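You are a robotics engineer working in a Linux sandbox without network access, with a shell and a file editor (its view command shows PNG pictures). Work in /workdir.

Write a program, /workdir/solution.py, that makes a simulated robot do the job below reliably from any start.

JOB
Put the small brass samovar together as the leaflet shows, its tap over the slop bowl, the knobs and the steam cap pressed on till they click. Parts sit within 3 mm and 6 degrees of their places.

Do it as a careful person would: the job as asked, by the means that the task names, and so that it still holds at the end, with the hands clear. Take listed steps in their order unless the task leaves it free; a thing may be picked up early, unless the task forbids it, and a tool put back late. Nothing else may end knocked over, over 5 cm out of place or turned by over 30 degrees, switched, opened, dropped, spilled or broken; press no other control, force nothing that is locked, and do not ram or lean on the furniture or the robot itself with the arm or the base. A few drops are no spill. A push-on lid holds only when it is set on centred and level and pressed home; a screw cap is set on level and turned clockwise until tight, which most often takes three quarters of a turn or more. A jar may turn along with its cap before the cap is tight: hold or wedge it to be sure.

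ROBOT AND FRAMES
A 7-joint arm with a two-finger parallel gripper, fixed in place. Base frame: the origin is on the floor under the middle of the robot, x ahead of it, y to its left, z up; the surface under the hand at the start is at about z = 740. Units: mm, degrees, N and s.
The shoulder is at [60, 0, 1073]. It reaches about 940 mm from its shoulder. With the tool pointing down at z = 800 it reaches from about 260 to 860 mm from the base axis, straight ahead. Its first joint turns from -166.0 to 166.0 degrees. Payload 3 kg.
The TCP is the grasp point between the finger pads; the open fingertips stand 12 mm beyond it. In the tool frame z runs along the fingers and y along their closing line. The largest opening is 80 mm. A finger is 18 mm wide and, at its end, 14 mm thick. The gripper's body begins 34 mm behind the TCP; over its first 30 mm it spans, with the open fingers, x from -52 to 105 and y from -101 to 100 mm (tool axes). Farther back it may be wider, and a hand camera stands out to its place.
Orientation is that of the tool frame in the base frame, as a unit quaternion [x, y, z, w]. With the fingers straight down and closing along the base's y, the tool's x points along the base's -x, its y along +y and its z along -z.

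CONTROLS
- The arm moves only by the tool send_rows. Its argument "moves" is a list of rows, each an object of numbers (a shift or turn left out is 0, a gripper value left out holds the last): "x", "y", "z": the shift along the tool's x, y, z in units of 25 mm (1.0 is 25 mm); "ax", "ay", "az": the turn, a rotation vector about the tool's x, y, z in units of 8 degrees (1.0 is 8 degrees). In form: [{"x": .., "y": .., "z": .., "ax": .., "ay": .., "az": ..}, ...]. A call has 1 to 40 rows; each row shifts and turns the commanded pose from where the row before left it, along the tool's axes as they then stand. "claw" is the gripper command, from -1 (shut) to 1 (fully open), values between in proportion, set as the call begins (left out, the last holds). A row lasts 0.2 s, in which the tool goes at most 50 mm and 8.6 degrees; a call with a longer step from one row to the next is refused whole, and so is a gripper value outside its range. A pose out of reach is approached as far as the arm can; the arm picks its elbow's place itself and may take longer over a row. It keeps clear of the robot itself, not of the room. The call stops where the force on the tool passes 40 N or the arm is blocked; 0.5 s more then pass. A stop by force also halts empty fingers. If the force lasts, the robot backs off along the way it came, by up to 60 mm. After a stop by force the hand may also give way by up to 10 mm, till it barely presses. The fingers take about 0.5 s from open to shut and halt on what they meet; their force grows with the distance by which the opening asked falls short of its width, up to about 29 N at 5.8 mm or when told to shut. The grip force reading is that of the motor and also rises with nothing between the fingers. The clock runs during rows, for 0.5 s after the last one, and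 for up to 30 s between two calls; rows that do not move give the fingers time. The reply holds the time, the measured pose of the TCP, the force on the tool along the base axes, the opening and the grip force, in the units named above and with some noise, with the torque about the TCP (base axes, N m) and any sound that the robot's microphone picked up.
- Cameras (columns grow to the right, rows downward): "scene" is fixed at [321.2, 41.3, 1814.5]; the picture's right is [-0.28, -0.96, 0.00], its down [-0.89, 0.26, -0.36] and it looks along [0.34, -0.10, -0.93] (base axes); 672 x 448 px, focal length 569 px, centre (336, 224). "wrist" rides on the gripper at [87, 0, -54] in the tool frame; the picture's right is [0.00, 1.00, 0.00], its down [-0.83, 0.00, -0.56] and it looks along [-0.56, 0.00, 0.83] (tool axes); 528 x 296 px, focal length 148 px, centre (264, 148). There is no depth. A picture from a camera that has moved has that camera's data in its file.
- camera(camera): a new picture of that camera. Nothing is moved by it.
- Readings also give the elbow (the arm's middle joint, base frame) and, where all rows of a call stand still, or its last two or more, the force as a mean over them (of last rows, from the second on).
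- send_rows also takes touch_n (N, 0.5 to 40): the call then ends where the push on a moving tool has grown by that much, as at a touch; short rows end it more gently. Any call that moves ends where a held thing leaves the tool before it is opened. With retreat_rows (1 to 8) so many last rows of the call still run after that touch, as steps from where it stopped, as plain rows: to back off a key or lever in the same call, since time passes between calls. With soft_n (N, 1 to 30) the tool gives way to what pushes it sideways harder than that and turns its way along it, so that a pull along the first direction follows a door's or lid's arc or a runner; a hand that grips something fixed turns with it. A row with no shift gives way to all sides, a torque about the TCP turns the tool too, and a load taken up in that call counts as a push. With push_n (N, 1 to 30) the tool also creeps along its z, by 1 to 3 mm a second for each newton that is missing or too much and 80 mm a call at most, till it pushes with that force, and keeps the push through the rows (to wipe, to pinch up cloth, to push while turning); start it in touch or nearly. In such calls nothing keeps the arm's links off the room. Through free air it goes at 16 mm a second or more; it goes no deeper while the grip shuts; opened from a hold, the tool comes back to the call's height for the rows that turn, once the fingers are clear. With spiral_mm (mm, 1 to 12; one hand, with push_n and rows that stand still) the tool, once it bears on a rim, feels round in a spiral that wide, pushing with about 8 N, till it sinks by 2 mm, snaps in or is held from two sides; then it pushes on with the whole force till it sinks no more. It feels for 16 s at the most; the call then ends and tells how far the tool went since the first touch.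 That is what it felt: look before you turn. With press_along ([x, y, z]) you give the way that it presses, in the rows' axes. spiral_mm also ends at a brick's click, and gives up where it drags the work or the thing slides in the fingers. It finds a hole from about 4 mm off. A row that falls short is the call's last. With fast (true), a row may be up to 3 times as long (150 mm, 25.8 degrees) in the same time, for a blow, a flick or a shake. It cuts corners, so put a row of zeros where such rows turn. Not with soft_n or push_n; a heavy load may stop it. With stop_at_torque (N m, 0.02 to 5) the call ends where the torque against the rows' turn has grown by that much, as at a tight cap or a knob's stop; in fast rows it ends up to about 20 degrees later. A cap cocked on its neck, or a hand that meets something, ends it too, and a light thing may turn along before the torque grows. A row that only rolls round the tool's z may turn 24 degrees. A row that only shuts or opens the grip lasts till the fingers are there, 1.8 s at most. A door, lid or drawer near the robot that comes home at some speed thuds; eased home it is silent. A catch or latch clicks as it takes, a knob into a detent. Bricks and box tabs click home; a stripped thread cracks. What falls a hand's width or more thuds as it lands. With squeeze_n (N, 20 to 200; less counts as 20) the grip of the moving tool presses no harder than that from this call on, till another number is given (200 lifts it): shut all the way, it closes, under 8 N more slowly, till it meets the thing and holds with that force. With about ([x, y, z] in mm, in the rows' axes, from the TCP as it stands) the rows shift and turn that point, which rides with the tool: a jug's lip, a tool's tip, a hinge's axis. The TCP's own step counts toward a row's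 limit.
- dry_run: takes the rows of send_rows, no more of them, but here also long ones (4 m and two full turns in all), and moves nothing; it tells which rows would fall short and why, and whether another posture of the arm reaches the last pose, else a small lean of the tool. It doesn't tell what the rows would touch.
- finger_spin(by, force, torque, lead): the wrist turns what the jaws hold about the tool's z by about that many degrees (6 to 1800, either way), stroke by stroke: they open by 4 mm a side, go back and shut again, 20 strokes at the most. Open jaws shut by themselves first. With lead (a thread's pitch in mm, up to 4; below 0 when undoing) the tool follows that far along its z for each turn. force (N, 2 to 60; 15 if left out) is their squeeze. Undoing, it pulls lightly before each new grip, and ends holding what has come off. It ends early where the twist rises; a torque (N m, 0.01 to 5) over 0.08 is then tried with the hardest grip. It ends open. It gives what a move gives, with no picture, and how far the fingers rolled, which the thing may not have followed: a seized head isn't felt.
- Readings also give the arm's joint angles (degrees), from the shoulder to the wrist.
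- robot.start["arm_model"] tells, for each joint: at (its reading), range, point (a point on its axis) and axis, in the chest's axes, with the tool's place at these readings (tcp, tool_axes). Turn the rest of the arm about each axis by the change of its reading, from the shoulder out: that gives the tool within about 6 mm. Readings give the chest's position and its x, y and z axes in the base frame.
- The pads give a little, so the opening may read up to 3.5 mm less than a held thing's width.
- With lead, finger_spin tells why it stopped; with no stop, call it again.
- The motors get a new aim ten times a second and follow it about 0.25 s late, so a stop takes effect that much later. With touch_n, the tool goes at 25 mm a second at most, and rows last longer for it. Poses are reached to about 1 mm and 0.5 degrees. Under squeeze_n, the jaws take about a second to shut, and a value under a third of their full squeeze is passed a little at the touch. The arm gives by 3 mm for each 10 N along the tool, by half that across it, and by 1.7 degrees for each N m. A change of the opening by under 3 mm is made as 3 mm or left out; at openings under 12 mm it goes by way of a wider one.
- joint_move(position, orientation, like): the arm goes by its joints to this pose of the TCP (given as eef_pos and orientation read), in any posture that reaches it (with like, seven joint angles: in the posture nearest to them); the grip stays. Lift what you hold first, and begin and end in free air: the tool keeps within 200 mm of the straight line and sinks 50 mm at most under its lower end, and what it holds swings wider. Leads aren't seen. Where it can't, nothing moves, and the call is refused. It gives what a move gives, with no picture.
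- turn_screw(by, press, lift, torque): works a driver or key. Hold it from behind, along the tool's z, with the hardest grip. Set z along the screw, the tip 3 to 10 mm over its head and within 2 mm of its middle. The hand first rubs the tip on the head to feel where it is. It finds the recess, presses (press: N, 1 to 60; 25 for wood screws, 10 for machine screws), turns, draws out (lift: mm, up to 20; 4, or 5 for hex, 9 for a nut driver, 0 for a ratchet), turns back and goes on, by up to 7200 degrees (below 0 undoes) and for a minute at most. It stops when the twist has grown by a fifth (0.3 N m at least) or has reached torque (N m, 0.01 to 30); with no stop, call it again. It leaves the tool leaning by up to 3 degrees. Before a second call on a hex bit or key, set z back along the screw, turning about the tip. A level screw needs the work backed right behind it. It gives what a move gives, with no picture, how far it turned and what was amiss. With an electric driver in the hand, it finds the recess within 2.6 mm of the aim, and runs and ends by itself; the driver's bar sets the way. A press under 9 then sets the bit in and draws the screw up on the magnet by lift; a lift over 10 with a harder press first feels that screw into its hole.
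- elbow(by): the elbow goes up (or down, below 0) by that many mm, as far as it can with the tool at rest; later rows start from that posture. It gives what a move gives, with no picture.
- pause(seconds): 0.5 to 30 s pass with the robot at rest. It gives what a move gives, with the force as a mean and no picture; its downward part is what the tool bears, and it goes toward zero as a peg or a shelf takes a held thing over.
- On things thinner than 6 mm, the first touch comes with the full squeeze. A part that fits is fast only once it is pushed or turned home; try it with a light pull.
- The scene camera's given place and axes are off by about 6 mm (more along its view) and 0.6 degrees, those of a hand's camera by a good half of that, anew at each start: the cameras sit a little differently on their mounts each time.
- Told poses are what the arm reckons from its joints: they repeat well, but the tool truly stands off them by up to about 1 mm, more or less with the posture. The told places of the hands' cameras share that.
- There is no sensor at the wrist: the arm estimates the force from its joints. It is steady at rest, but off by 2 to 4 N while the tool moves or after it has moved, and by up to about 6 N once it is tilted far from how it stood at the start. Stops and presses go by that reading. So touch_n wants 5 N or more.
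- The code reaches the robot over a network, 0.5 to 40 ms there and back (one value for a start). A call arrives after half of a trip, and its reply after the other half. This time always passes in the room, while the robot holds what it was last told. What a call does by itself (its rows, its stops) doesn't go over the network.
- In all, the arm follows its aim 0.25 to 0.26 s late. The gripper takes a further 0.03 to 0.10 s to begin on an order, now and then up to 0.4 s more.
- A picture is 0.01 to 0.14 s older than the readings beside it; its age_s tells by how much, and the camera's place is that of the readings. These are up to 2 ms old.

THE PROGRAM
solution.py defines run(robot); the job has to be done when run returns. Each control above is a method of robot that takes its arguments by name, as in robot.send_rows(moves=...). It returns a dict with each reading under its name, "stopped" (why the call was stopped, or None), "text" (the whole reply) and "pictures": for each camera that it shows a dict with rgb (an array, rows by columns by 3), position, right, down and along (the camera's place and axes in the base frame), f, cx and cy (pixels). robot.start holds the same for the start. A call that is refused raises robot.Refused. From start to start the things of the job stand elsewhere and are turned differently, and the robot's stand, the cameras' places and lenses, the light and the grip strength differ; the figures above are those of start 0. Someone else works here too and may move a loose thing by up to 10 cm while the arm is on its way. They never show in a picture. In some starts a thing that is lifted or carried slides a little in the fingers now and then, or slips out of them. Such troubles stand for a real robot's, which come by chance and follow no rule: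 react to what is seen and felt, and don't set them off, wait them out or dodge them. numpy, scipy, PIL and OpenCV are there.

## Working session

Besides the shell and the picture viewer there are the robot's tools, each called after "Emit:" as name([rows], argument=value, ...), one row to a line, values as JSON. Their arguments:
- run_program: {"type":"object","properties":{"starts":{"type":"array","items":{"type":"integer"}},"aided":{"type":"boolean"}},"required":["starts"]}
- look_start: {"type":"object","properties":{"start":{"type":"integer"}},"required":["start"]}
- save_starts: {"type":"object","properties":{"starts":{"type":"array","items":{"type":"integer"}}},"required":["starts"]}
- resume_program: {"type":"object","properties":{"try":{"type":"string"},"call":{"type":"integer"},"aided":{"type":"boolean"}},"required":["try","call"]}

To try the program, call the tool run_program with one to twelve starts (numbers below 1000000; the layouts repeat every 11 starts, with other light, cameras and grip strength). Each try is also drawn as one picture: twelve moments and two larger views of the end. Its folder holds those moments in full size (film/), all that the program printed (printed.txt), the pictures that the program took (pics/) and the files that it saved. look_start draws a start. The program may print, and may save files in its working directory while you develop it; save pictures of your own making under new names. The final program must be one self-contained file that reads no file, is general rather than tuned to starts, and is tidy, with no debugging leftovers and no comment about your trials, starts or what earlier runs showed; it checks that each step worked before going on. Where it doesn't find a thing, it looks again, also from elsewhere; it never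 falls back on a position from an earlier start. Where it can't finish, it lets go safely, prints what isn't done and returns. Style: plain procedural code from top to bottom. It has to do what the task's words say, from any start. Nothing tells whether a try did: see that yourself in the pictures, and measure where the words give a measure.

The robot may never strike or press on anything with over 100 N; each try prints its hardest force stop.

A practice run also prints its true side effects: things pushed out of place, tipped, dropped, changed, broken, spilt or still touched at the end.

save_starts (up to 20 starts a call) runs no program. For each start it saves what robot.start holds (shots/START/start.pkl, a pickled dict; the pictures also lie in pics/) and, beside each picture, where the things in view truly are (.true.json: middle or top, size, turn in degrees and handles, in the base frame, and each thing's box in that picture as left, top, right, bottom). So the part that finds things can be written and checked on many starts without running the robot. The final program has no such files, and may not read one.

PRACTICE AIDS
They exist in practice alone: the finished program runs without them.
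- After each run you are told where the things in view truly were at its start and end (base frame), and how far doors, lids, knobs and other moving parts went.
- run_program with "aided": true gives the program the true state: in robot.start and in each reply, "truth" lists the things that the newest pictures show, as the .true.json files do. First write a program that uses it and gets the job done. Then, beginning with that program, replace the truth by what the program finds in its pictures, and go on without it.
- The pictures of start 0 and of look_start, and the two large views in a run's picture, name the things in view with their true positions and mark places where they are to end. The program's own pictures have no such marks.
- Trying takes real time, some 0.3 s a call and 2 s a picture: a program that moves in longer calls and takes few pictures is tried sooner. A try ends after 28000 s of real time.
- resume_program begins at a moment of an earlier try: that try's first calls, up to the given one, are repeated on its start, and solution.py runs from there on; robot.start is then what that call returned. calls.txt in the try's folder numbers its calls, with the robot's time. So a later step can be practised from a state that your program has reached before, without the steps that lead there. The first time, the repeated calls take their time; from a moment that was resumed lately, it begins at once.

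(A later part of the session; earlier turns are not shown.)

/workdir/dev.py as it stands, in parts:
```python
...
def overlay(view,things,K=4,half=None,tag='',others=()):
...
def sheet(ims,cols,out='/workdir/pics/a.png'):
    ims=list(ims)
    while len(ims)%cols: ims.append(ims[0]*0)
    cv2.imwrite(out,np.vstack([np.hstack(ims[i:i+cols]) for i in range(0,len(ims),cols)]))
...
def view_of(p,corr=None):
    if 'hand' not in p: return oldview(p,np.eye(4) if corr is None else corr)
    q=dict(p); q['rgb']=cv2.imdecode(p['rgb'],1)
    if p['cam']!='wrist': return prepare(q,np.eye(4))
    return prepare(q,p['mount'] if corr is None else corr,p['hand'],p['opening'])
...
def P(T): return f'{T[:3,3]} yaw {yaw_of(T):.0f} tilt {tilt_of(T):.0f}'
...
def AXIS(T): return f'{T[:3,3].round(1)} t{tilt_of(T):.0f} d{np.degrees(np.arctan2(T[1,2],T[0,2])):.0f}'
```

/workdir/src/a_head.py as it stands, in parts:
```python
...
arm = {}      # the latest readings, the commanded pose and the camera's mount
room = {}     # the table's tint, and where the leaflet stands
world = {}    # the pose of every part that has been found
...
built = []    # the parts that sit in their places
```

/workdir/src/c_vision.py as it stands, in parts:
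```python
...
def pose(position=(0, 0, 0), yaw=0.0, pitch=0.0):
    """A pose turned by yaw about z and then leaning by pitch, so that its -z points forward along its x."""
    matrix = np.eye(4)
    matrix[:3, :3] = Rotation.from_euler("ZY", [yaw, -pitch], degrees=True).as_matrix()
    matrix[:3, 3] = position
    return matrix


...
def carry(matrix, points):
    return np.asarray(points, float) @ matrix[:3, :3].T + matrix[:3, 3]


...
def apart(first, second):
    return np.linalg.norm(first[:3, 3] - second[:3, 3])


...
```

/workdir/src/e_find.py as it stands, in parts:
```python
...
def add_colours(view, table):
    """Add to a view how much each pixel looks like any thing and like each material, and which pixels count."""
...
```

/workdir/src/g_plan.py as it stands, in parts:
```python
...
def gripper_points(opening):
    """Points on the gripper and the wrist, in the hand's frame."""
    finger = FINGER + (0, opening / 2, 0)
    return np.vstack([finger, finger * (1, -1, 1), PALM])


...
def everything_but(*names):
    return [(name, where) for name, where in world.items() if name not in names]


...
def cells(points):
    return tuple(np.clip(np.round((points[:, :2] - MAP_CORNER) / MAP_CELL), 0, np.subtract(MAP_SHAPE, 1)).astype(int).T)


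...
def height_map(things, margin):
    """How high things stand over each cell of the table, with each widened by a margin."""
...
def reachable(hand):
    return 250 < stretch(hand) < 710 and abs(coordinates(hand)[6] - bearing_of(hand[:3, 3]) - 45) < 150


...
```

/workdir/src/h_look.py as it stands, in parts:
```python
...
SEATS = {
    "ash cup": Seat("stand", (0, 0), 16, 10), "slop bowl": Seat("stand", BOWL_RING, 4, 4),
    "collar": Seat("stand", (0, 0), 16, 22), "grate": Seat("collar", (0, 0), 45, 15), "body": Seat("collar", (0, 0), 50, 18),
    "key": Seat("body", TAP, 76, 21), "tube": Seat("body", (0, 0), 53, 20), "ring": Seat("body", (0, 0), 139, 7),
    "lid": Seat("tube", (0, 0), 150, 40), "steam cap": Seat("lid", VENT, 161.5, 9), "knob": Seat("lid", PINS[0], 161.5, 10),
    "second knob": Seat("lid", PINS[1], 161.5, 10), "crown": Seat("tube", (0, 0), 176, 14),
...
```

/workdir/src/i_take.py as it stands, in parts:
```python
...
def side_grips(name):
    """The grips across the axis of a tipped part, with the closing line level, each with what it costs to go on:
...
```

```bash
cd /workdir; cat src/i_take.py src/j_job.py
```

```text
# ---------------------------------------------------------------- taking a part

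# A grip: the hand's pose in the part's frame, the opening before, in and after the hold, and the turn about
# the vertical with which the part is then set in its seat.
Grip = namedtuple("Grip", "hold before width after spin")


def top_grips(name):
    """The grips on a part that stands, each with what it costs to set the part in its seat with it."""
    how, seat = HANDLING[name], seat_of(name)
    maps, points = seat_maps(name), hand_points(how.after)
    spins = ANY if name in ROUND else (0, 180) if name == "key" else (0,)
    for pitch in (0, 4, 8, 12, 16, 20, 24, 28, 32, 38, 44, 50, -8, -16, -24, -32, -40):
        height = how.height - 12 + 12 * np.cos(np.radians(pitch)) + 9 * np.sin(np.radians(abs(pitch)))
        placing = {turn: awkwardness(seat @ pose((0, 0, height + 2), turn, pitch), points, maps, SEATS[name].depth + 45)
                   for turn in {(turn + spin) % 360 for turn in how.turns for spin in spins}}
        for turn in how.turns:
            spin = min(spins, key=lambda spin: placing[(turn + spin) % 360])
            yield placing[(turn + spin) % 360], Grip(pose((0, 0, height), turn, pitch), *how[1:4], spin)


def seat_maps(name):
    return [height_map(everything_but(name, SEATS[name].guide), margin) for margin in (2, 10)]


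def pad_contact(name, hold):
    """The width at which the pads take a part with this hold, and how far off their middle they touch it."""
    x, y, z = carry(inverse(hold), SURFACES[name]).T
    on_pads = (abs(x) < 8) & (z > -11) & (z < 4) & (abs(y) < 30.5)
    half = abs(y[on_pads]).max(initial=0)
    if half < 5 or z.max() > 30 or ((abs(x) < 10) & (z > -13) & (abs(abs(y) - half - 4) < 3.2)).any():
        return 0, np.inf
    touching = on_pads & (abs(y) > half - 0.4)
    return 2 * half, np.hypot(x[touching].mean(), z[touching].mean() + 2)


def standing_pose(name, grip):
    """The hand's pose over the origin that rests a held part on the table, as nearly upright as the hand allows.
    Gives it with the tilt that the part is left with."""
    leans = np.arange(-88, 89, 2)
    heights = -lowest_points(carry(inverse(grip.hold), SURFACES[name]), leans)
    tilts = np.degrees(np.arccos(np.clip(lowest_points(grip.hold[None, 2, :3], leans), -1, 1)))
    tilts[heights + lowest_points(gripper_points(grip.after), leans) < 1] = np.inf
    best = np.argmin(tilts + abs(leans) / 100)
    return pose((0, 0, TABLE + heights[best]), 0, leans[best]), tilts[best]


def side_grips(name):
    """The grips across the axis of a tipped part, with the closing line level, each with what it costs to go on:
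    the key is then put straight into the tap, and anything else is stood up on the table."""
    where, maps = world[name], seat_maps(name)
    own, floor = height_map([(name, where)], 2), max(carry(where, SURFACES[name])[:, 2].min(), TABLE)
    direction = np.degrees(np.arctan2(where[1, 2], where[0, 2]))
    yaws = range(0, 360, 45) if tilt_of(where) > 172 else (direction, direction + 180)
    heights = np.arange(top_of(name, np.eye(4)) + 6, 32 if name == "key" else -8, -5 if name == "tube" else -2)
    for yaw, lean, height in product(yaws, range(-64, 33, 4), heights):
        hand = pose(carry(where, (0, 0, height)), yaw, lean)
        hand = raised(hand, max(0, floor + 1.5 - carry(hand, gripper_points(0))[:, 2].min()))
        width, off = pad_contact(name, inverse(where) @ hand)
        spare = 10 if name == "teapot" else 18
        if off > 9.5 or clearance(own, hand, gripper_points(width + spare)) < 1:
            continue
        grip = Grip(inverse(where) @ hand, width + spare, width, width + 10, 0)
        if name == "key":
            for spin in (0, 180):
                goal = raised(seat_of(name), 2) @ pose(yaw=spin) @ grip.hold
                yield (off / 4) ** 2 + awkwardness(goal, gripper_points(grip.after), maps, 60), grip._replace(spin=spin)
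        else:
            down, tilt = standing_pose(name, grip)
            yield (off / 4) ** 2 + tilt / 12 + max(tilt - 10, 0) / 4 + (tilt_of(down) ** 2 + lean ** 2) / 1500, grip


def tipped(name):
    return tilt_of(world[name]) > 25


def plan(robot, name):
    """The best grip with which a part can be taken, or None."""
    where = world[name]
    beside = everything_but(name, SEATS[name].guide if over_seat(name, where, 12) else name)
    maps, options = [height_map(beside, margin) for margin in (4, 14)], []
    for cost, grip in side_grips(name) if tipped(name) else top_grips(name):
        if cost < np.inf:
            options.append((cost + awkwardness(where @ grip.hold, gripper_points(grip.before), maps, 70), grip))
    options = sorted((option for option in options if option[0] < np.inf), key=lambda option: option[0])
    say('plan', name, len(options), [('%.2f' % cost, P(where @ grip.hold), grip.spin, round(grip.width, 1)) for cost, grip in options[:1]])
    spread = [options[k][1] for k in (0, 1, 2, 4, 8, 15, 25, 40, 60, 90, 130, 200) if k < len(options)]
    return next((grip for grip in spread if in_reach(robot, where @ grip.hold)), None)


def pick_up(robot, name):
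    """Take a part; whether that worked shows in held."""
    grip = plan(robot, name)
    if grip is None:
        find_again(robot, name)
        return
    over = max(top_of(name, world[name]) + 24 - (world[name] @ grip.hold)[2, 3], 24)
    travel(robot, raised(world[name] @ grip.hold, over + 45), claw=claw(grip.before))
    raise_elbow(robot)
    far, planned = look(robot), world[name]
    gone = gone_from(far) or ([] if sight([far], name) else [name])
    if gone:
        say('GONE', gone)
        find_again(robot, gone[0])
        return
    if Rotation.from_matrix((inverse(planned) @ world[name])[:3, :3]).magnitude() > np.radians(8):
        return
    move(robot, raised(world[name] @ grip.hold, over), step=15.0)
    planned = world[name]
    if not sight([far, look(robot)], name) or apart(planned, world[name]) > 3:
        return
    goal = world[name] @ grip.hold
    move(robot, raised(goal, over - 6), step=6.0)
    move(robot, goal, step=4.0, touch_n=9)
    if arm["hand"][2, 3] < goal[2, 3] + 3:
        if set_fingers(robot, 80 if grip.before < grip.width else 0) and abs(arm["opening"] - grip.width) < 3.5:
            turning = name not in ROUND or tipped(name)
            where, match = refine([look(robot)], name, world[name], (1, 1, 0, 0, 0, turning), everything_but(name),
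                                  middle_of(name, world[name]))
            held.update(name=name, pose=inverse(arm["hand"]) @ where, grip=grip._replace(width=arm["opening"]))
            say('gripped', name, arm["opening"], 'match %.2f' % match, vec(held["pose"] @ grip.hold), ERR(name, where))
            move(robot, raised(arm["aim"], 25 if name == "key" else 8), step=6.0)
            if not held:
                find_again(robot, name)
            return
        say('MISSED', name, arm["opening"], grip.width)
        set_fingers(robot, grip.before)
    move(robot, raised(arm["aim"], over), step=10.0)
    find_again(robot, name)


def let_go(robot):
    """Open the fingers and lift them clear of the part."""
    name, opening = held["name"], held["grip"].after
    held.clear()
    set_fingers(robot, opening)
    sunk = top_of(name, world[name]) - carry(arm["hand"], gripper_points(opening))[:, 2].min()
    move(robot, at_height(arm["aim"], arm["hand"][2, 3] + max(sunk + 10, 10)), step=6.0)


def put_down(robot):
    """Stand the held part on a free spot of the table, as nearly upright as the hand allows, and see how it ends up."""
    name, points = held["name"], hand_points(held["grip"].after)
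    down = standing_pose(name, held["grip"]._replace(hold=inverse(held["pose"])))[0]
    maps, options = [height_map(obstacles(), margin) for margin in (4, 14)], []
    room_round = cv2.distanceTransform(np.uint8(maps[0] <= TABLE), cv2.DIST_L2, 5) * MAP_CELL
    for spot in product(range(440, 761, 40), range(-400, 401, 40)):
        cost = (np.linalg.norm(spot - arm["hand"][:2, 3]) + 6 * max(0, 140 - room_round[cells(np.array([spot]))][0])) / 150
        for yaw in range(0, 360, 30):
            hand = pose((*spot, 0), yaw) @ down
            options.append((cost + awkwardness(raised(hand, 3), points, maps, 70), hand))
    options = sorted((option for option in options if option[0] < np.inf), key=lambda option: option[0])
    goal = next((hand for _, hand in options[:240:12] if in_reach(robot, hand)), None)
    say('put down', name, goal is not None and (P(goal), 'tilt %.0f' % tilt_of(goal @ held["pose"])))
    if goal is not None:
        travel(robot, raised(goal, 20), step=20.0)
        if held and check_hold(look(robot)):
            goal = raised(goal, TABLE - carry(goal @ held["pose"], SURFACES[name])[:, 2].min())
    if held:
        move(robot, at_height(arm["aim"], TABLE + 12) if goal is None else raised(goal, -1.5), step=2.5, touch_n=6)
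    if held:
        let_go(robot)
        travel(robot, pose((*world[name][:2, 3], top_of(name, world[name]) + 80), yaw_of(arm["hand"])), claw=1.0)
        if inspect(robot, name, world[name]):
            return
    set_fingers(robot, 80)
    find_again(robot, name)


# ---------------------------------------------------------------- setting a part in its seat

def check_hold(view):
    """See how the held part lies in the fingers now. Tells whether it was seen there."""
    name, hand = held["name"], level(arm["hand"])
    motion, match = locate([view], [(name, world[name])], (4, 0, 10, 0, 0, 0), hand, obstacles())
    tilting, better = locate([view], [(name, world[name])], (4, 0, 10, 0, 14, 0), hand, obstacles())
    ray = (hand - view["camera"])[:3, 3] / apart(hand, view["camera"])
    shift = motion[:3, 3]
    across = shift - ray * (shift @ ray)
    say('held', name, (inverse(hand) @ motion @ hand)[[0, 2], 3], 'across %.1f match %.2f' % (np.linalg.norm(across), match), vec(inverse(hand) @ tilting @ hand)[[0, 2, 4]], '%.2f' % better)
    if better > match + 0.06 and tilt_of(tilting) > 2.5:
        say('TILTED')
        motion, match = tilting, better
    elif np.linalg.norm(across) > 1.5:
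        say('SLID')
        motion = pose(shift - 0.6 * ray * (shift[:2] @ ray[:2]) / (ray[:2] @ ray[:2]))
    else:
        motion = pose(0.5 * across + 0.2 * (shift - across))
    if match > 0.2:
        world[name] = motion @ world[name]
        held["pose"] = inverse(arm["hand"]) @ world[name]
    return match > 0.2


def check_samovar(view, guide):
    """See where the samovar stands now, and the part of it that guides the next. Tells whether they were seen."""
    names = ["stand", "body"] if "body" in built else ["stand"]
    pivot = world["stand"]
    motion, match = locate([view], [(name, world[name]) for name in names], (4, 4, 0, 0, 0, 2.5), pivot, everything_but(*names))
    say('stack', vec(inverse(pivot) @ motion @ pivot)[[0, 1, 5]], 'match %.2f' % match)
    if match > 0.22 and (guide == "stand" or apart(motion @ pivot, pivot) > 2):
        for name in ("stand", *built):
            world[name] = motion @ world[name]
    if guide == "stand":
        return match > 0.25
    where = world[guide]
    motion, close = locate([view], [(guide, where)], (2, 2, 0, 0, 0, 2 * (guide not in ROUND)), level(where), everything_but(guide))
    say('guide', guide, vec(inverse(where) @ motion @ where)[[0, 1, 5]], 'match %.2f' % close, ERR(guide, motion @ where))
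    in_sight, whole = (len(visible_edges(view, guide, where, others)[0]) for others in (everything_but(guide), ()))
    say('  in sight %.2f' % (in_sight / whole))
    if close > 0.2 and in_sight > 0.4 * whole:
        world[guide] = motion @ where
    return max(match, close) > 0.22


def press(robot, goal):
    """Press straight down, a little harder each time, till the part clicks."""
    for _ in range(14):
        if arm["clicked"] or arm["push"] > 30 or arm["hand"][2, 3] < goal[2, 3] - 3:
            break
        move(robot, raised(arm["aim"], -2), step=2.1)
    say('pressed', arm["clicked"], arm["push"], (arm["hand"] - goal)[:3, 3])
    move(robot, at_height(arm["aim"], arm["hand"][2, 3]), step=2.5)


def lower(robot, name, entry):
    """Lower the held part into its seat at the entry pose, easing it towards the stand's axis once it is in."""
    depth, goal = SEATS[name].depth, entry @ inverse(held["pose"])
    move(robot, raised(goal, depth + 7), raised(goal, depth + 2), step=4.0)
    if name in PRESSED:
        move(robot, raised(goal, 3), step=2.0, touch_n=8)
        if held and (arm["clicked"] or arm["hand"][2, 3] < goal[2, 3] + depth - 3):
            press(robot, goal)
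            return True
        return False
    off_axis = (world["stand"] - entry)[:2, 3] * (SEATS[name].offset == (0, 0) and depth > 8)
    centred = pose((*off_axis * min(1, 0.9 / max(np.linalg.norm(off_axis), 0.1)), -0.5)) @ goal
    move(robot, raised(goal, max(depth - 5, 0)), centred, step=2.5, touch_n=8)
    return arm["hand"][2, 3] < goal[2, 3] + 2.5


def set_in(robot, name):
    """Carry the held part to its seat and set it in, a little to each side if it lands on the rim."""
    seat, spin = SEATS[name], pose(yaw=held["grip"].spin)
    for dx, dy in ((0, 0), (0, 0), (1.3, 0), (-1.3, 0), (0, 1.3), (0, -1.3), (1.6, 1.6), (-1.6, 1.6), (-1.6, -1.6), (1.6, -1.6)):
        hover = raised(seat_of(name) @ spin @ inverse(held["pose"]), seat.depth + 14)
        if tilt_of(inverse(hover) @ arm["hand"]) > 30:
            travel(robot, hover, step=20.0)
        elif np.linalg.norm((hover - arm["hand"])[:2, 3]) > 12:
            move(robot, *route(hover), step=20.0, halts=False)
            raise_elbow(robot)
        else:
            move(robot, at_height(arm["aim"], hover[2, 3]), hover, step=6.0)
        if not held:
            return False
        view = look(robot)
        if apart(arm["hand"], hover) > 6 or not check_hold(view):
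            continue
        if not check_samovar(view, seat.guide):
            find_again(robot, "stand")
        elif lower(robot, name, pose((dx, dy, 0)) @ seat_of(name) @ spin) and held:
            say('lowered', (dx, dy), vec(inverse(seat_of(name)) @ world[name])[:3], arm["push"])
            return True
        say('SHORT', (dx, dy), vec(inverse(seat_of(name)) @ world[name])[:3], arm["push"])
        if not held:
            return False
    return False


def put_in_place(robot, name):
    """Set the held part in its seat, let go and see how it sits."""
    if set_in(robot, name):
        let_go(robot)
        where = level(world[name], seat_of(name)[2, 3])
        move(robot, at_height(arm["aim"], top_of(name, where) + 45), step=12.0, claw=claw(50 if name in PRESSED else 80))
        world[name], match = fit_standing([look(robot)], name, where, 2)
        say('placed', name, vec(inverse(seat_of(name)) @ world[name])[:3], 'match %.2f' % match, ERR(name, world[name]))
        if arm["clicked"] or match > 0.18 and sits_well(name, world[name]) or inspect(robot, name, where):
            return
    elif held:
        say('WOULD NOT GO IN', name, P(world[name]))
        put_down(robot)
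        return
    say('DROPPED', name, name in world and P(world[name]))
    set_fingers(robot, 80)
    find_again(robot, name)


def press_home(robot, name):
    """Press a part that sits on its pin home with the shut fingers. Tells whether it clicked or is down all the way."""
    top = top_of(name, world[name]) + 12
    on_top = pose((*world[name][:2, 3], top_of(name, seat_of(name)) + 12), bearing_of(world[name][:3, 3]))
    travel(robot, at_height(on_top, top + 25), claw=-1.0)
    move(robot, at_height(on_top, top + 6), step=4.0)
    move(robot, on_top, step=2.0, touch_n=8)
    press(robot, on_top)
    home = arm["clicked"] or abs(arm["hand"][2, 3] - on_top[2, 3]) < 1.5
    move(robot, at_height(arm["aim"], top + 40), step=6.0)
    set_fingers(robot, 80)
    return home


# ---------------------------------------------------------------- the job

def install(robot, name):
    """Get a part into its place, from wherever it is or falls. Tells whether it sits there."""
    arm["clicked"] = False
    for _ in range(12):
        if name not in world and not find_again(robot, name):
            return False
        where = world[name]
        if name in PRESSED and over_seat(name, where, 4) and tilt_of(where) < 20 and where[2, 3] > seat_of(name)[2, 3] - 3:
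            if arm["clicked"] or press_home(robot, name):
                world[name] = seat_of(name)
                return True
            inspect(robot, name, where)
        elif sits_well(name, where):
            return True
        else:
            lying = tipped(name) and name != "key"
            pick_up(robot, name)
            arm["clicked"] = False
            if held and lying:
                put_down(robot)
            elif held:
                put_in_place(robot, name)
    return False


def run(robot):
    arm["mount"] = np.eye(4)
    note(robot.start)
    arm["aim"] = arm["hand"]
    survey(robot)
    say('survey', vec(arm["mount"]), [name for name in MODELS if name not in world])
    if "stand" in world or search_for(robot, "stand"):
        for name in SEATS:
            if not install(robot, name):
                break
            built.append(name)
    travel(robot, pose((450, 0, TABLE + 330)), claw=1.0)
    if len(built) < len(SEATS):
        print("Not done:", ", ".join(name for name in SEATS if name not in built))
```

```bash
cd /workdir; cat devtail.py; cat x5.py; cat dev.py; cat rs.sh tr.sh tc.sh; cat t24.py; cat ed.py; ls runs | tail -30; du -sh runs; df -h . | tail -1
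```

```text
# ---------------------------------------------------------------- development logging
import pickle, time, sys, traceback
np.set_printoptions(precision=1, suppress=True, linewidth=170)
LOG = []; TRUTH = {}; CALLS = [0]; LAST = ['']
NAMES={'stand':'samovar stand','slop bowl':'slop bowl','ash cup':'ash cup','collar':'draught collar','grate':'fire grate','body':'samovar body','tube':'fire tube','key':'tap key','ring':'rim ring','lid':'brass lid','crown':'samovar crown','teapot':'flowered teapot','sieve':'leaf sieve','china lid':'china lid','knob':'lid knob','second knob':'lid knob','steam cap':'steam cap'}
OUT = open('trace.txt', 'w')
def say(*a): print(f'[{CALLS[0]}]', *a, file=OUT, flush=True)
def P(T): return f'{T[:3,3]} yaw {yaw_of(T):.0f} tilt {tilt_of(T):.0f}'
def AXIS(T): return f'{T[:3,3].round(1)} t{tilt_of(T):.0f} d{np.degrees(np.arctan2(T[1,2],T[0,2])):.0f}'
def vec(M): return np.array([*M[:3,3],*Rotation.from_matrix(M[:3,:3]).as_rotvec(degrees=True)])
def ERR(n, T):
    ts = TRUTH.get(NAMES.get(n), [])
    if not ts: return ''
    U = min((pose((*t['centre'][:2],t['foot_top_z'][0]),t['yaw']+90)@pose(({'stand':36.3,'body':26}.get(n,0),0,0)) for t in ts), key=lambda U: apart(U, T))
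    return f"err {(T-U)[:3,3]}" + ('' if n in ROUND else f' {wrapped(yaw_of(T)-yaw_of(U)):.1f}')
class Logged:
    def __init__(s, robot): s.r = robot; s.Refused = robot.Refused; s.start = robot.start; s.keep(robot.start)
    def keep(s, r):
        t = r.get('truth')
        if t:
            t = t['things'] if isinstance(t, dict) else t
            for n in {x['name'] for x in t}: TRUTH[n] = [x for x in t if x['name'] == n]
    def __getattr__(s, name):
        f = getattr(s.r, name)
        def call(**kw):
            r = f(**kw); CALLS[0] += 1; s.keep(r)
            who = '/'.join(fr.name for fr in traceback.extract_stack()[:-1] if fr.name not in ('run', '<module>', 'move', 'look') and fr.filename == call.__code__.co_filename)
            if name == 'camera':
                p = dict(r['pictures'][kw['camera']]); p['rgb'] = cv2.imencode('.png', np.asarray(p['rgb'], np.uint8))[1]
                p.update(cam=kw['camera'], hand=arm['hand'], opening=arm['opening'], tag=who, call=CALLS[0], truth=r.get('truth'), mount=arm.get('mount'), world=dict(world), built=list(built), tint=room.get('tint'))
                LOG.append(p); print(f'   [{CALLS[0]}] picture {len(LOG)-1} {who}', file=OUT)
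            elif name != 'dry_run':
                extra = [l for l in r['text'].split('\n') if not l.startswith(('time', 'eef_pos', 'orientation', 'force', 'wrist_torque', 'grip_width', 'finger_force', 'joint angles', 'elbow', 'chest', 'joints allow', 'stops so far', 'stopped in', 'mean force')) and l.strip()]
                print(f"   [{CALLS[0]}] {who} {name[:5]}", {k: round(v, 2) for k, v in kw.items() if k not in ('moves', 'position', 'orientation', 'like')} or '', 't', r['time'], r['eef_pos'], 'F', r['force'], 'w', r['grip_width'], r['finger_force'], 'q', [round(x) for x in r['joint angles']], ('STOP ' + r['stopped'][:90]) if r['stopped'] else '', extra or '', file=OUT, flush=True)
            return r
        return call
_run = run
def run(robot):
    t = time.process_time()
    try: _run(Logged(robot))
    except Exception:
        say(traceback.format_exc()); raise
    finally:
        pickle.dump(LOG, open('log.pkl', 'wb')); pickle.dump(room, open('room.pkl', 'wb')); say('END built', len(built), 'pictures', len(LOG), 'cpu', round(time.process_time() - t))

def run(robot):
    arm["mount"] = np.eye(4)
    note(robot.start)
    arm["aim"] = arm["hand"]
    survey(robot)
    rng = np.random.default_rng(int(world["stand"][0, 3] * 10))
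    spots = []
    names = {792: ["knob", "crown", "teapot", "ash cup"], 771: ["grate", "second knob", "tube", "china lid"], 751: ["steam cap", "sieve", "collar", "knob"], 693: ["tube", "steam cap", "slop bowl", "teapot"]}
    names = names[min(names, key=lambda x: abs(x + 36 - world["stand"][0, 3]))]
    SEATS.update({k: v._replace(guide="stand") for k, v in SEATS.items()})
    for name in names:
        for _ in range(3):
            if name in world: pick_up(robot, name)
            if held: break
        if not held: continue
        heights = height_map(obstacles(), 0)
        free = cv2.distanceTransform(np.uint8(heights <= TABLE), cv2.DIST_L2, 5) * MAP_CELL
        g = np.dstack(np.indices(MAP_SHAPE)) * MAP_CELL + MAP_CORNER
        free = np.minimum(free, 130) - np.linalg.norm(g - arm["hand"][:2, 3], axis=2) / 20
        free[(g[..., 0] < 420) | (np.hypot(g[..., 0], g[..., 1]) > 760) | (abs(g[..., 1]) > 400)] = -99
        x, y = g[np.unravel_index(free.argmax(), free.shape)]
        pitch = rng.choice([-70, -60, 60, 70])
        goal = pose((x, y, TABLE), bearing_of((x, y)) + rng.uniform(-70, 70), pitch)
        goal = raised(goal, -clearance(height_map(obstacles(), 12), goal, hand_points(80)) + rng.uniform(5, 60) * (name not in ("tube", "teapot")) + 10)
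        travel(robot, goal)
        held.clear(); set_fingers(robot, 80)
        say('RELEASED', name, P(world[name]))
        find_again(robot, name)
        for k in range(6):
            if name not in world or not tipped(name): break
            pick_up(robot, name)
            if held: put_down(robot)
        say('RESULT', name, k, name in world and AXIS(world[name]), TRUTH.get(NAMES[name]))
import pickle,glob,sys,time,json,re
for _f in sorted(glob.glob('/workdir/src/[a-z]_*.py')): exec(compile(open(_f).read(),_f,'exec'))
FLIP=np.diag([-1.,1,-1,1])
def loadlog(run):
    return pickle.load(open(glob.glob(f'/workdir/runs/{run:03d}_*')[0]+'/log.pkl','rb'))
def oldview(p,corr=np.eye(4)):
    H=np.eye(4); H[:3,:3]=Rotation.from_quat(p['quat']).as_matrix(); H[:3,3]=p['tcp']
    return prepare(p,corr,H@FLIP if p['cam']=='wrist' else None,p['width'])
def overlay(view,things,K=4,half=None,tag='',others=()):
    im=(255*np.clip(view['rgb'][:,:,::-1],0,1)**0.8).astype(np.uint8)
    im=cv2.resize(im,None,fx=K,fy=K,interpolation=cv2.INTER_CUBIC); allp=[]
    for n,T in things:
        P,t,o=visible_edges(view,n,T,[x for x in things if x[1] is not T]+list(others))
        if not len(P): continue
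        px=project(view,carry(T,P)); allp.append(px)
        for q,oo in zip((px+.5)*K-.5,o): cv2.circle(im,(int(q[0]*16),int(q[1]*16)),14,(0,0,255) if oo else (255,80,0),-1,cv2.LINE_AA,4)
    if half:
        px=np.vstack(allp) if allp else view['centre'][None]; c=(px.min(0)+px.max(0))/2*K
        im=cv2.getRectSubPix(im,(2*half,2*half),(float(int(c[0])+.5),float(int(c[1])+.5)))
    if view['f']<200: im=im[::-1,::-1].copy()
    cv2.putText(im,tag,(3,14),0,.5,(0,255,255),1)
    return im
def sheet(ims,cols,out='/workdir/pics/a.png'):
    ims=list(ims)
    while len(ims)%cols: ims.append(ims[0]*0)
    cv2.imwrite(out,np.vstack([np.hstack(ims[i:i+cols]) for i in range(0,len(ims),cols)]))
np.set_printoptions(precision=2,suppress=True,linewidth=170)
def view_of(p,corr=None):
    if 'hand' not in p: return oldview(p,np.eye(4) if corr is None else corr)
    q=dict(p); q['rgb']=cv2.imdecode(p['rgb'],1)
    if p['cam']!='wrist': return prepare(q,np.eye(4))
    return prepare(q,p['mount'] if corr is None else corr,p['hand'],p['opening'])
def load15(s):
    return pickle.load(open(f'/workdir/runs/015_start{s}/log.pkl','rb'))
NAMES={'stand':'samovar stand','slop bowl':'slop bowl','ash cup':'ash cup','collar':'draught collar','grate':'fire grate','body':'samovar body','tube':'fire tube','key':'tap key','ring':'rim ring','lid':'brass lid','crown':'samovar crown','teapot':'flowered teapot','sieve':'leaf sieve','china lid':'china lid','knob':'lid knob','steam cap':'steam cap'}
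BACK={v:k for k,v in NAMES.items()}
def things_of(t):
    if not t: return []
    return t['things'] if isinstance(t,dict) else t
def tpose(t):
    n=BACK.get(t['name']); T=pose((*t['centre'][:2],t['foot_top_z'][0]),t['yaw']+90)
    return T@pose(({'stand':36.3,'body':26}.get(n,0),0,0))
def raw(p,g=.8):
    im=cv2.imdecode(p['rgb'],1)[:,:,::-1]
    if p['cam']=='wrist': im=im[::-1,::-1]
    return np.ascontiguousarray((255*(im/255.)**g).astype(np.uint8))
from scipy.optimize import least_squares
NOM=np.array([[0,.83,.56,-86.61],[1,0,0,-.1],[0,.56,-.83,54.41],[0,0,0,1.]])
def vec(M): return np.array([*M[:3,3],*Rotation.from_matrix(M[:3,:3]).as_rotvec(degrees=True)])
def say(*a): print(*a)
def P(T): return f'{T[:3,3]} yaw {yaw_of(T):.0f} tilt {tilt_of(T):.0f}'
def ERR(*a): return ''
def AXIS(T): return f'{T[:3,3].round(1)} t{tilt_of(T):.0f} d{np.degrees(np.arctan2(T[1,2],T[0,2])):.0f}'
#!/bin/bash
# short story of a run
for d in runs/$1*; do echo "== $d"; grep -E '^\[' $d/trace.txt | grep -E "${2:-RELEASED|RESULT|inspect|put down|MISSED|GONE|DROPPED|WOULD|END|Error|plan}" | sed -E "s/np.float64//g; s/\[\{'name.*'tilt': ([0-9]+).*/ TRUE t\1/; s/\.[0-9]+( |\])/\1/3g; s/ +/ /g; s/\[ /[/g" | cut -c1-${W:-120}; done
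#!/bin/bash
# tr.sh RUNGLOB [from-regex] [to-regex] : the program's own lines
awk -v a="${2:-.}" -v b="${3:-ZZZZ}" '$0~a{f=1} f&&/^\[/{print} f&&$0~b{exit}' runs/$1*/trace.txt | sed -E 's/ +/ /g; s/\[ /[/g; s/np.float64//g' | cut -c1-${W:-170}
#!/bin/bash
# tc.sh RUNGLOB first last : all lines of these calls
awk -v a=$2 -v b=$3 '{n=$1; gsub(/[][]/,"",n)} n+0>=a&&n+0<=b' runs/$1*/trace.txt | sed -E 's/ q \[[^]]*\]//; s/ +/ /g; s/put_in_place\///; s/ send_//' | cut -c1-${W:-190}
from t22 import *
import cProfile
res={**pickle.load(open('res12.pkl','rb')),**pickle.load(open('res35.pkl','rb')),**pickle.load(open('resx.pkl','rb'))}
in_reach=lambda r,g: True
import dev; dev.in_reach=in_reach
for s,n,V,spot,others in cases():
    if not re.search(sys.argv[1],f'{s} {n}') or tilt_of(res[s,n])<25: continue
    room.update(pickle.load(open(f'runs/024_start{s}/room.pkl','rb'))); world.clear(); world.update(others)
    for m in SEATS:
        if m==n: break
        world[m]=seat_of(m)
    world[n]=res[s,n]; t0=time.time(); g=plan(None,n)
    if g:
        d=standing_pose(n,g)[0]; print('   ',s,AXIS(res[s,n]),'h',g.hold[:3,3].round(1),'off %.1f'%pad_contact(n,g.hold)[1],'down lean %.0f tilt %.0f'%(np.degrees(np.arctan2(-d[0,2],d[2,2])),tilt_of(d@inverse(g.hold))),'%.1fs'%(time.time()-t0))
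    else: print('    side grips', sum(c<np.inf for c,g in side_grips(n)), AXIS(res[s,n]), [(m,round(apart(T,world[n]))) for m,T in world.items() if apart(T,world[n])<130])
def edit(f,*pairs):
    s=open(f).read()
    for a,b in pairs:
        assert s.count(a)==1,(s.count(a),a)
        s=s.replace(a,b)
    open(f,'w').write(s)
def swap(f,name,new):
    import re
    s=open(f).read(); m=re.search(r'^def '+name+r'\(.*?(?=^\S|\Z)',s.replace('\ndef '+name+'(','\ndef '+name+'('),re.S|re.M)
    a=s.index('def '+name+'('); m=re.search(r'\n\n\n|\Z',s[a:]); s=s[:a]+new.strip('\n')+s[a+m.start():]
    open(f,'w').write(s if s.endswith('\n') else s+'\n')
015_start16
015_start17
015_start18
015_start19
015_start20
015_start21
015_start22
016_start4
017_start4
018_start0
018_start1
018_start2
018_start3
018_start4
018_start5
019_start4
020_start4
021_start4
022_start0
022_start4
023_start0
023_start4
024_start1
024_start2
024_start3
024_start5
025_start1
025_start2
025_start3
025_start5
1.3G	runs
/dev/vda        252G  2.7G   79G   4% /
```

```bash
cd /workdir; W=200 ./tr.sh 025_start5 | grep -vE "^\[[0-9]+\] +fit " | cut -c1-190 | head -90
```

```text
[12] plan tube 117 [('2.00', '[750.4 438.1 869.6] yaw 30 tilt 12', 330, 37.8)]
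[14] sight tube [750.8 438.3 740. ] yaw -0 tilt 0 match 0.50 shape 0.89 err [0.8 1.3 0. ]
[16] sight tube [751.1 438.4 740. ] yaw -0 tilt 0 match 0.43 shape 0.93 err [1.1 1.4 0. ]
[20] gripped tube 38.0 match 0.36 [-0.5 0.3 -0.5 0. 0.1 0.1] err [1. 1.1 0. ]
[23] RELEASED tube [317.4 323.1 787. ] yaw 32 tilt 82
[27] search tube [(0.27, '[404.5 431.3 758.7] t90 d-127'), (0.27, '[323.7 321.1 758.7] t90 d54'), (0.21, '[334.5 334.5 740. ] t0 d0')]
[29] search tube [(0.29, '[405.3 430.9 758.7] t90 d-128'), (0.29, '[322.1 322.4 758.7] t90 d53'), (0.25, '[334.2 334.6 877. ] t180 d180')]
[32] search tube [(0.29, '[405.3 430.9 758.7] t90 d-128'), (0.29, '[322.1 322.4 758.7] t90 d53'), (0.25, '[334.2 334.6 877. ] t180 d180')]
[34] search tube [(0.3, '[321.1 322.6 758.7] t90 d52'), (0.3, '[405.1 430.8 758.7] t90 d-128'), (0.2, '[333.8 335. 877. ] t180 d180')]
[36] search tube [(0.35, '[334.7 336.9 740. ] t0 d0'), (0.34, '[334.2 336.4 877. ] t180 d180'), (0.16, '[348. 301.3 758.7] t90 d54')]
[43] fits 0.90 [429.2 407.6 758.7] t90 d-143 | 0.89 [319.4 325.6 758.7] t90 d37 | 0.83 [430. 406.3 758.7] t90 d-144
[43] inspect tube at [334.9 336.9 808.5] 0.90 [429.2 407.6 758.7] t90 d-143 [{'name': 'fire tube', 'centre': [374.0, 366.0, 759.0], 'size': [38.0, 38.0, 137.0], 'yaw': -53.0, 'tilt': 90, 'fo
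[43] plan tube 575 [('5.16', '[378.7 369.8 758.7] yaw 37 tilt 8', 0, (37.4))]
[45] sight tube [427.7 408.7 758.7] yaw 37 tilt 90 match 0.57 shape 0.96 err [53.7 42.7 25.7]
[47] sight tube [427.5 408.8 758.7] yaw 37 tilt 90 match 0.46 shape 0.95 err [53.5 42.8 25.7]
[51] gripped tube 37.4 match 0.27 [-0.1 -0.7 -0.6 0.2 0.2 -0.3] err [54.8 41.3 25.7]
[53] put down tube ('[440. 400. 805.3] yaw 90 tilt 72', 'tilt 10')
[55] held tube [-2. -1.] across 1.7 match 0.21 [-1.6 -1.1 -0.4] 0.26
[55] SLID
[66] fits 0.74 [439.6 412. 877. ] t180 d180 | 0.71 [439.4 411.7 877.7] t180 d113 | 0.70 [438.9 411.5 740. ] t0 d0
[66] inspect tube at [440.7 398.5 815.7] 0.74 [439.6 412. 877. ] t180 d180 [{'name': 'fire tube', 'centre': [439.0, 411.0, 808.0], 'size': [38.0, 38.0, 137.0], 'yaw': 27.0, 'tilt': 180, 'foo
[66] plan tube 1245 [('33.69', '[439.6 412. 869. ] yaw 45 tilt 28', 0, (37.4))]
[68] sight tube [439.6 413.5 877. ] yaw 0 tilt 180 match 0.47 shape 0.90 err [0.6 2.5 137. ]
[70] sight tube [439.4 413.4 877. ] yaw 0 tilt 180 match 0.39 shape 0.94 err [0.4 2.4 137. ]
[74] gripped tube 36.9 match 0.36 [-0. 0.6 -0.3 -0.2 0.1 0.1] err [-0. 1.7 137. ]
[76] put down tube ('[440. 400. 763.2] yaw 30 tilt 60', 'tilt 92')
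[78] held tube [-0.1 1. ] across 0.1 match 0.49 [-0.1 0.4 0.4] 0.51
[90] fits 0.89 [329.2 336.3 758.7] t90 d30 | 0.85 [448.1 404.2 758.7] t90 d-150 | 0.83 [448.9 402.9 758.7] t90 d-151
[90] inspect tube at [388.5 370.4 761.1] 0.89 [329.2 336.3 758.7] t90 d30 [{'name': 'fire tube', 'centre': [388.0, 369.0, 759.0], 'size': [38.0, 38.0, 137.0], 'yaw': -60.0, 'tilt': 90, 'foot
[90] plan tube 576 [('5.29', '[414.3 385. 758.7] yaw 30 tilt 0', 0, (37.4))]
[92] sight tube [328.8 336.2 758.7] yaw -150 tilt 90 match 0.60 shape 0.96 err [-59.2 -32.8 22.7]
[94] sight tube [329.3 336.7 758.7] yaw -150 tilt 90 match 0.55 shape 0.96 err [-58.7 -32.3 22.7]
[98] gripped tube 36.9 match 0.41 [-0. -0.2 0.2 0.1 0.1 -0.1] err [-58.8 -33.2 22.7]
[100] put down tube ('[440. 400. 839.8] yaw 60 tilt 80', 'tilt 10')
[102] held tube [0.2 1.4] across 0.8 match 0.42 [0.1 1.6 -0.1] 0.43
[114] fits 0.68 [432.2 384.4 877. ] t180 d180 | 0.66 [432.6 383.7 740. ] t0 d0 | 0.66 [433.9 382.9 740.1] t1 d139
[114] inspect tube at [437.4 395. 811.7] 0.68 [432.2 384.4 877. ] t180 d180 [{'name': 'fire tube', 'centre': [432.0, 386.0, 809.0], 'size': [38.0, 38.0, 137.0], 'yaw': 46.0, 'tilt': 178, 'fo
[114] plan tube 1253 [('33.69', '[432.2 384.4 869. ] yaw 45 tilt 28', 0, (37.4))]
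[116] sight tube [432.2 386.2 877. ] yaw 0 tilt 180 match 0.49 shape 0.91 err [0.2 0.2 137. ]
[118] sight tube [432. 385.8 877. ] yaw 0 tilt 180 match 0.43 shape 0.93 err [-0. -0.2 137. ]
[122] gripped tube 38.0 match 0.45 [-0.4 0.5 0.8 -0.3 0. -0.1] err [-0.1 1.9 137. ]
[124] put down tube ('[440. 400. 766.8] yaw 60 tilt 58', 'tilt 94')
[126] held tube [-0.2 1.1] across 0.2 match 0.51 [-0.3 0.2 0.7] 0.55
[137] fits 0.83 [446.2 405.9 759.9] t91 d-120 | 0.83 [446.2 405.9 759.9] t91 d-120 | 0.82 [377. 287.7 758.3] t89 d60
[137] inspect tube at [410.5 348.3 763. ] 0.83 [446.2 405.9 759.9] t91 d-120 [{'name': 'fire tube', 'centre': [411.0, 346.0, 759.0], 'size': [38.0, 38.0, 137.0], 'yaw': 150.0, 'tilt': 90, 'f
[137] plan tube 410 [('5.53', '[401.8 329.9 759. ] yaw 60 tilt 4', 0, (37.4))]
[139] sight tube [445.1 406.4 759.9] yaw 60 tilt 91 match 0.52 shape 0.95 err [34.1 60.4 21.9]
[141] sight tube [445.1 406.7 759.9] yaw 60 tilt 91 match 0.45 shape 0.94 err [34.1 60.7 21.9]
[145] gripped tube 36.9 match 0.38 [0.9 0.2 -0.4 -0.1 0. -0.2] err [34.4 60.6 22.9]
[147] put down tube ('[440. 400. 830.5] yaw 90 tilt 80', 'tilt 7')
[149] held tube [-0.8 0.8] across 1.0 match 0.28 [-0.8 0.8 0.1] 0.28
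[160] fits 0.70 [439.6 410.7 877. ] t180 d180 | 0.70 [439.6 410.7 740. ] t0 d0 | 0.68 [439.4 410.7 877.5] t180 d-122
[160] inspect tube at [439.5 402.2 810.9] 0.70 [439.6 410.7 877. ] t180 d180 [{'name': 'fire tube', 'centre': [439.0, 410.0, 809.0], 'size': [38.0, 38.0, 137.0], 'yaw': -99.0, 'tilt': 0, 'fo
[160] plan tube 1245 [('33.69', '[439.6 410.7 869. ] yaw 45 tilt 28', 0, (37.4))]
[162] sight tube [439.7 412.7 877. ] yaw 0 tilt 180 match 0.46 shape 0.90 err [0.7 2.7 137. ]
[164] sight tube [439.6 412.6 877. ] yaw 0 tilt 180 match 0.37 shape 0.94 err [0.6 2.6 137. ]
[168] gripped tube 37.7 match 0.40 [-0.4 0.1 1. 0. -0.1 0.2] err [0.4 2.1 137. ]
[170] put down tube ('[440. 400. 767.1] yaw 60 tilt 58', 'tilt 94')
[172] held tube [-0.2 1.4] across 0.2 match 0.54 [-0.3 -0.2 0.8] 0.62
[183] fits 0.90 [369.3 292.9 757.9] t90 d59 | 0.90 [439.9 410.3 758.9] t90 d-121 | 0.90 [369.3 292.9 757.9] t90 d59
[183] inspect tube at [410.5 348.8 762.8] 0.90 [369.3 292.9 757.9] t90 d59 [{'name': 'fire tube', 'centre': [404.0, 351.0, 758.0], 'size': [38.0, 38.0, 137.0], 'yaw': -31.0, 'tilt': 90, 'foo
[183] RESULT tube 5 [369.3 292.9 757.9] t90 d59 [{'name': 'fire tube', 'centre': [404.0, 351.0, 758.0], 'size': [38.0, 38.0, 137.0], 'yaw': -31.0, 'tilt': 90, 'foot_top_z': [735.0, 782.0]}]
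[183] plan steam cap 107 [('0.15', '[516.7 -265.9 755. ] yaw 15 tilt 0', 345, 14.7)]
[186] sight steam cap [515.9 -265.1 740. ] yaw -0 tilt 0 match 0.52 shape 0.87 
[188] sight steam cap [516.2 -265. 740. ] yaw -0 tilt 0 match 0.50 shape 0.90 
[192] gripped steam cap 15.1 match 0.49 [0.8 0.2 0.5 0. 0. 0.1] err [1.8 1. 0. ]
[195] RELEASED steam cap [583.2 -407.3 875.6] yaw -106 tilt 70
[201] search steam cap [(0.83, '[597.6 -272.9 755.1] t138 d-60'), (0.69, '[598.7 -275.6 756.9] t164 d-60'), (0.0, '[696.4 -74.5 755.1] t138 d120')]
[210] fits 0.76 [601.5 -269.6 747.8] t90 d-96 | 0.72 [601.2 -269.9 748.8] t89 d-96 | 0.72 [601.2 -269.9 748.8] t90 d-96
[210] inspect steam cap at [600.3 -277.6 749.3] 0.76 [601.5 -269.6 747.8] t90 d-96 [{'name': 'steam cap', 'centre': [599.0, -278.0, 748.0], 'size': [16.0, 16.0, 18.0], 'yaw': 176.0, 'tilt': 
[210] plan steam cap 0 []
[214] search steam cap [(0.82, '[597.6 -280.9 755.1] t138 d60'), (0.62, '[602. -273.6 755.1] t138 d-120'), (0.0, '[633.3 -130.6 755.1] t138 d60')]
[222] fits 0.72 [601.8 -269.5 747.8] t90 d-99 | 0.72 [600.9 -270. 748.8] t89 d-95 | 0.71 [600.9 -270. 748.8] t89 d-95
[222] inspect steam cap at [600.3 -276.1 749.3] 0.72 [601.8 -269.5 747.8] t90 d-99 [{'name': 'steam cap', 'centre': [599.0, -278.0, 748.0], 'size': [16.0, 16.0, 18.0], 'yaw': 176.0, 'tilt': 
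[222] plan steam cap 0 []
[226] search steam cap [(0.85, '[597.8 -280.6 755.1] t138 d60'), (0.66, '[597.9 -274.7 755.1] t138 d-60'), (0.0, '[633.7 -132.9 755.1] t138 d60')]
[234] fits 0.76 [601. -270.3 748.9] t89 d-95 | 0.75 [601. -270.3 748.9] t89 d-95 | 0.75 [601. -270.2 748.9] t89 d-95
[234] inspect steam cap at [600.5 -275.8 749.3] 0.76 [601. -270.3 748.9] t89 d-95 [{'name': 'steam cap', 'centre': [599.0, -278.0, 748.0], 'size': [16.0, 16.0, 18.0], 'yaw': 176.0, 'tilt': 9
[234] plan steam cap 0 []
[238] search steam cap [(0.81, '[598. -280.8 755.1] t138 d60'), (0.73, '[598.2 -273.2 755.1] t138 d-60'), (0.06, '[645. -132.4 755.1] t138 d0')]
[246] fits 0.84 [601.4 -269.8 747.8] t90 d-96 | 0.81 [601.1 -269.8 747.8] t90 d-93 | 0.80 [601.2 -270. 748.7] t91 d-96
[246] inspect steam cap at [600.8 -276. 749.3] 0.84 [601.4 -269.8 747.8] t90 d-96 [{'name': 'steam cap', 'centre': [599.0, -278.0, 748.0], 'size': [16.0, 16.0, 18.0], 'yaw': 176.0, 'tilt': 9
[246] plan steam cap 0 []
[250] search steam cap [(0.8, '[597.8 -281. 755.1] t138 d60'), (0.73, '[598. -272.6 755.1] t138 d-60'), (0.0, '[634.5 -129.1 740. ] t0 d0')]
[258] fits 0.70 [601.2 -269.7 749.1] t89 d-95 | 0.70 [601.2 -269.7 749.1] t89 d-95 | 0.69 [599.7 -284.1 750.9] t101 d85
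[258] inspect steam cap at [600.6 -276.2 749.3] 0.70 [601.2 -269.7 749.1] t89 d-95 [{'name': 'steam cap', 'centre': [599.0, -278.0, 748.0], 'size': [16.0, 16.0, 18.0], 'yaw': 176.0, 'tilt': 
[258] plan steam cap 0 []
[262] search steam cap [(0.82, '[597.5 -280.7 755.1] t138 d60'), (0.61, '[602.5 -274.5 755.1] t138 d-120'), (0.0, '[631.1 -132.5 755.1] t138 d60')]
[270] fits 0.77 [601. -269.8 748.9] t90 d-95 | 0.77 [601. -269.8 748.9] t90 d-95 | 0.77 [601. -269.8 748.9] t90 d-95
[270] inspect steam cap at [600.2 -276. 749.3] 0.77 [601. -269.8 748.9] t90 d-95 [{'name': 'steam cap', 'centre': [599.0, -278.0, 748.0], 'size': [16.0, 16.0, 18.0], 'yaw': 176.0, 'tilt': 90
```

```bash
cd /workdir; cat t22.py; cat t23.py; cat pv.py
```

```text
from dev import *
BAD={(2,'grate'),(2,'knob'),(2,'sieve'),(3,'steam cap'),(5,'ash cup'),(5,'crown')}
def cases():
  for s in (1,2,3,5):
    L=pickle.load(open(f'runs/024_start{s}/log.pkl','rb'))
    for i,p in enumerate(L):
        if p['tag'].startswith('close') and not L[i-1]['tag'].startswith('close'):
            n=p['tag'][6:]
            if (s,n) in BAD: continue
            V=[view_of(q) for q in L[i-3:i+3]]
            for v in V: add_colours(v,p['tint'])
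            done={q['tag'][6:] for q in L[:i+1] if q['tag'].startswith('close')}
            yield s,n,V,p['spot'],[(m,T) for m,T in p['world'].items() if m not in done]
def axis(T): return f'{T[:3,3].round(1)} t{tilt_of(T):.0f} d{np.degrees(np.arctan2(T[1,2],T[0,2])):.0f}'

if __name__=='__main__':
  res={}
  for s,n,V,spot,others in cases():
    if not re.search(sys.argv[1],f'{s} {n}'): continue
    t0=time.time(); V=V[3:]; print(s,n,end='')
    g=guesses_at(V,n,upright_stances(n)+tipped_stances(n,20),(*spot,752),others); t1=time.time()
    res[s,n]=best_fit(V,n,g,others)[1]; print('     %.0f %.0f'%(t1-t0,time.time()-t1),flush=True)
  pickle.dump(res,open(f'res{sys.argv[2]}.pkl','wb'))
from t22 import *
res=pickle.load(open('resx.pkl','rb'))
want=list(res)
ims=[]
for s,n,V,spot,others in cases():
    if (s,n) in want:
        for v in V[3:]: ims.append(overlay(v,[(n,res[s,n])],2,130,f'{s} {n}'))
sheet(ims,6)
import sys
from dev import *
# pv.py RUNDIR name pics... : crops round a part, raw and with its model drawn
L=pickle.load(open(glob.glob('runs/'+sys.argv[1]+'*')[0]+'/log.pkl','rb')); ims=[]; K=int(sys.argv[3]); half=150
for i in map(int,sys.argv[4:]):
    p=L[i]; v=view_of(p); W=(L[i+1] if i+1<len(L) else p)['world']; n=sys.argv[2]; th=[(n,W[n])]; ot=[x for x in W.items() if x[0]!=n]
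    px=project(v,carry(W[n],SURFACES[n].mean(0)))*K
    big=cv2.resize((255*np.clip(v['rgb'][:,:,::-1],0,1)**0.7).astype(np.uint8),None,fx=K,fy=K,interpolation=cv2.INTER_CUBIC)
    a=cv2.getRectSubPix(big,(2*half,2*half),(float(px[0]),float(px[1])))[::-1,::-1].copy(); cv2.putText(a,f"{i} {p['tag']}",(3,14),0,.5,(0,255,255),1)
    ims.append(np.vstack([a,overlay(v,th,K,half,others=ot)]))
sheet(ims,min(len(ims),5))
```

```bash
cd /workdir; cat >> dev.py <<'E'
TRUTH={}
def restore(run,call):
    d=glob.glob(f'/workdir/runs/{run}*')[0]; L=pickle.load(open(d+'/log.pkl','rb')); room.update(pickle.load(open(d+'/room.pkl','rb')))
    k=max(i for i,p in enumerate(L) if p['call']<=call); p=L[k]
    world.clear(); world.update(p['world']); built[:]=p['built']; arm.update(hand=p['hand'],aim=p['hand'],opening=p['opening'],mount=p['mount'])
    return L,k
def cview(p):
    v=view_of(p); add_colours(v,room['tint']); return v
E
cat > t25.py <<'E'
exec(open('dev.py').read())
L,k=restore('025_start5',210)
SEATS.update({k: v._replace(guide="stand") for k, v in SEATS.items()})
n='steam cap'
world[n]=pose((601.5,-269.6,747.8),-96+180,90)
print(AXIS(world[n]))
print([(m,round(apart(T,world[n])),T[:3,3].round()) for m,T in world.items() if apart(T,world[n])<150])
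G=list(side_grips(n)); print(len(G), sorted(c for c,g in G)[:5])
maps=[height_map(everything_but(n), m) for m in (4,14)]
for c,g in sorted(G,key=lambda x:x[0])[:10]:
    H=world[n]@g.hold; pts=carry(H,gripper_points(g.before)); d=pts[:,2]-maps[0][cells(pts)]
    print('%.1f'%c,P(H),reachable(H),d.min(),pts[d.argmin()],gripper_points(g.before)[d.argmin()])
sheet([overlay(view_of(L[i]),[(n,world[n])],2,250) for i in (k-2,k-1,k)],3)
E
python3 t25.py
```

```text
[ 601.5 -269.6  747.8] t90 d-96
[('teapot', 53, array([ 650., -249.,  740.])), ('crown', 143, array([ 644., -133.,  740.])), ('knob', 70, array([ 544., -229.,  740.])), ('steam cap', 0, array([ 602., -270.,  748.]))]
608 [np.float64(6.275967779863805), np.float64(6.575731872942672), np.float64(6.687249740442466), np.float64(6.714448121449879), np.float64(6.815805343370318)]
6.3 [ 599.88 -285.02  756.02] yaw -96 tilt 52 True -37.461155137723836 [ 631.64 -282.19  744.37] [  5.4   31.29 -12.  ]
6.6 [ 600.09 -283.03  757.28] yaw 84 tilt 28 True -45.0923023477817 [ 632.63 -272.79  750.91] [  9.   -31.29 -12.  ]
6.7 [ 599.88 -285.02  757.28] yaw 84 tilt 28 True -35.11571296209206 [ 632.09 -277.94  749.22] [  5.4  -31.29 -12.  ]
6.7 [ 600.09 -283.03  756.02] yaw -96 tilt 52 True -40.29799385070805 [ 631.62 -282.4   741.54] [  9.    31.29 -12.  ]
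6.8 [ 599.67 -287.    756.02] yaw -96 tilt 52 True -34.62431642473973 [ 631.66 -281.97  747.21] [  1.8   31.29 -12.  ]
6.8 [ 600.09 -283.03  756.16] yaw 84 tilt 24 True -37.77436021385404 [ 632.23 -276.54  747.39] [  5.4  -31.29 -12.  ]
7.2 [ 600.09 -283.03  756.25] yaw -96 tilt 48 True -41.08807400383364 [ 632.77 -271.44  754.91] [ -9.    31.29 -12.  ]
7.3 [ 599.67 -287.    757.28] yaw 84 tilt 28 True -34.25898935950045 [ 632.21 -276.77  750.91] [  9.   -31.29 -12.  ]
7.3 [ 599.46 -288.99  756.02] yaw -96 tilt 52 True -31.787477711755514 [ 631.69 -281.76  750.05] [ -1.8   31.29 -12.  ]
7.4 [ 599.88 -285.02  756.16] yaw 84 tilt 24 True -36.94098619041654 [ 632.03 -278.53  747.39] [  5.4  -31.29 -12.  ]
```

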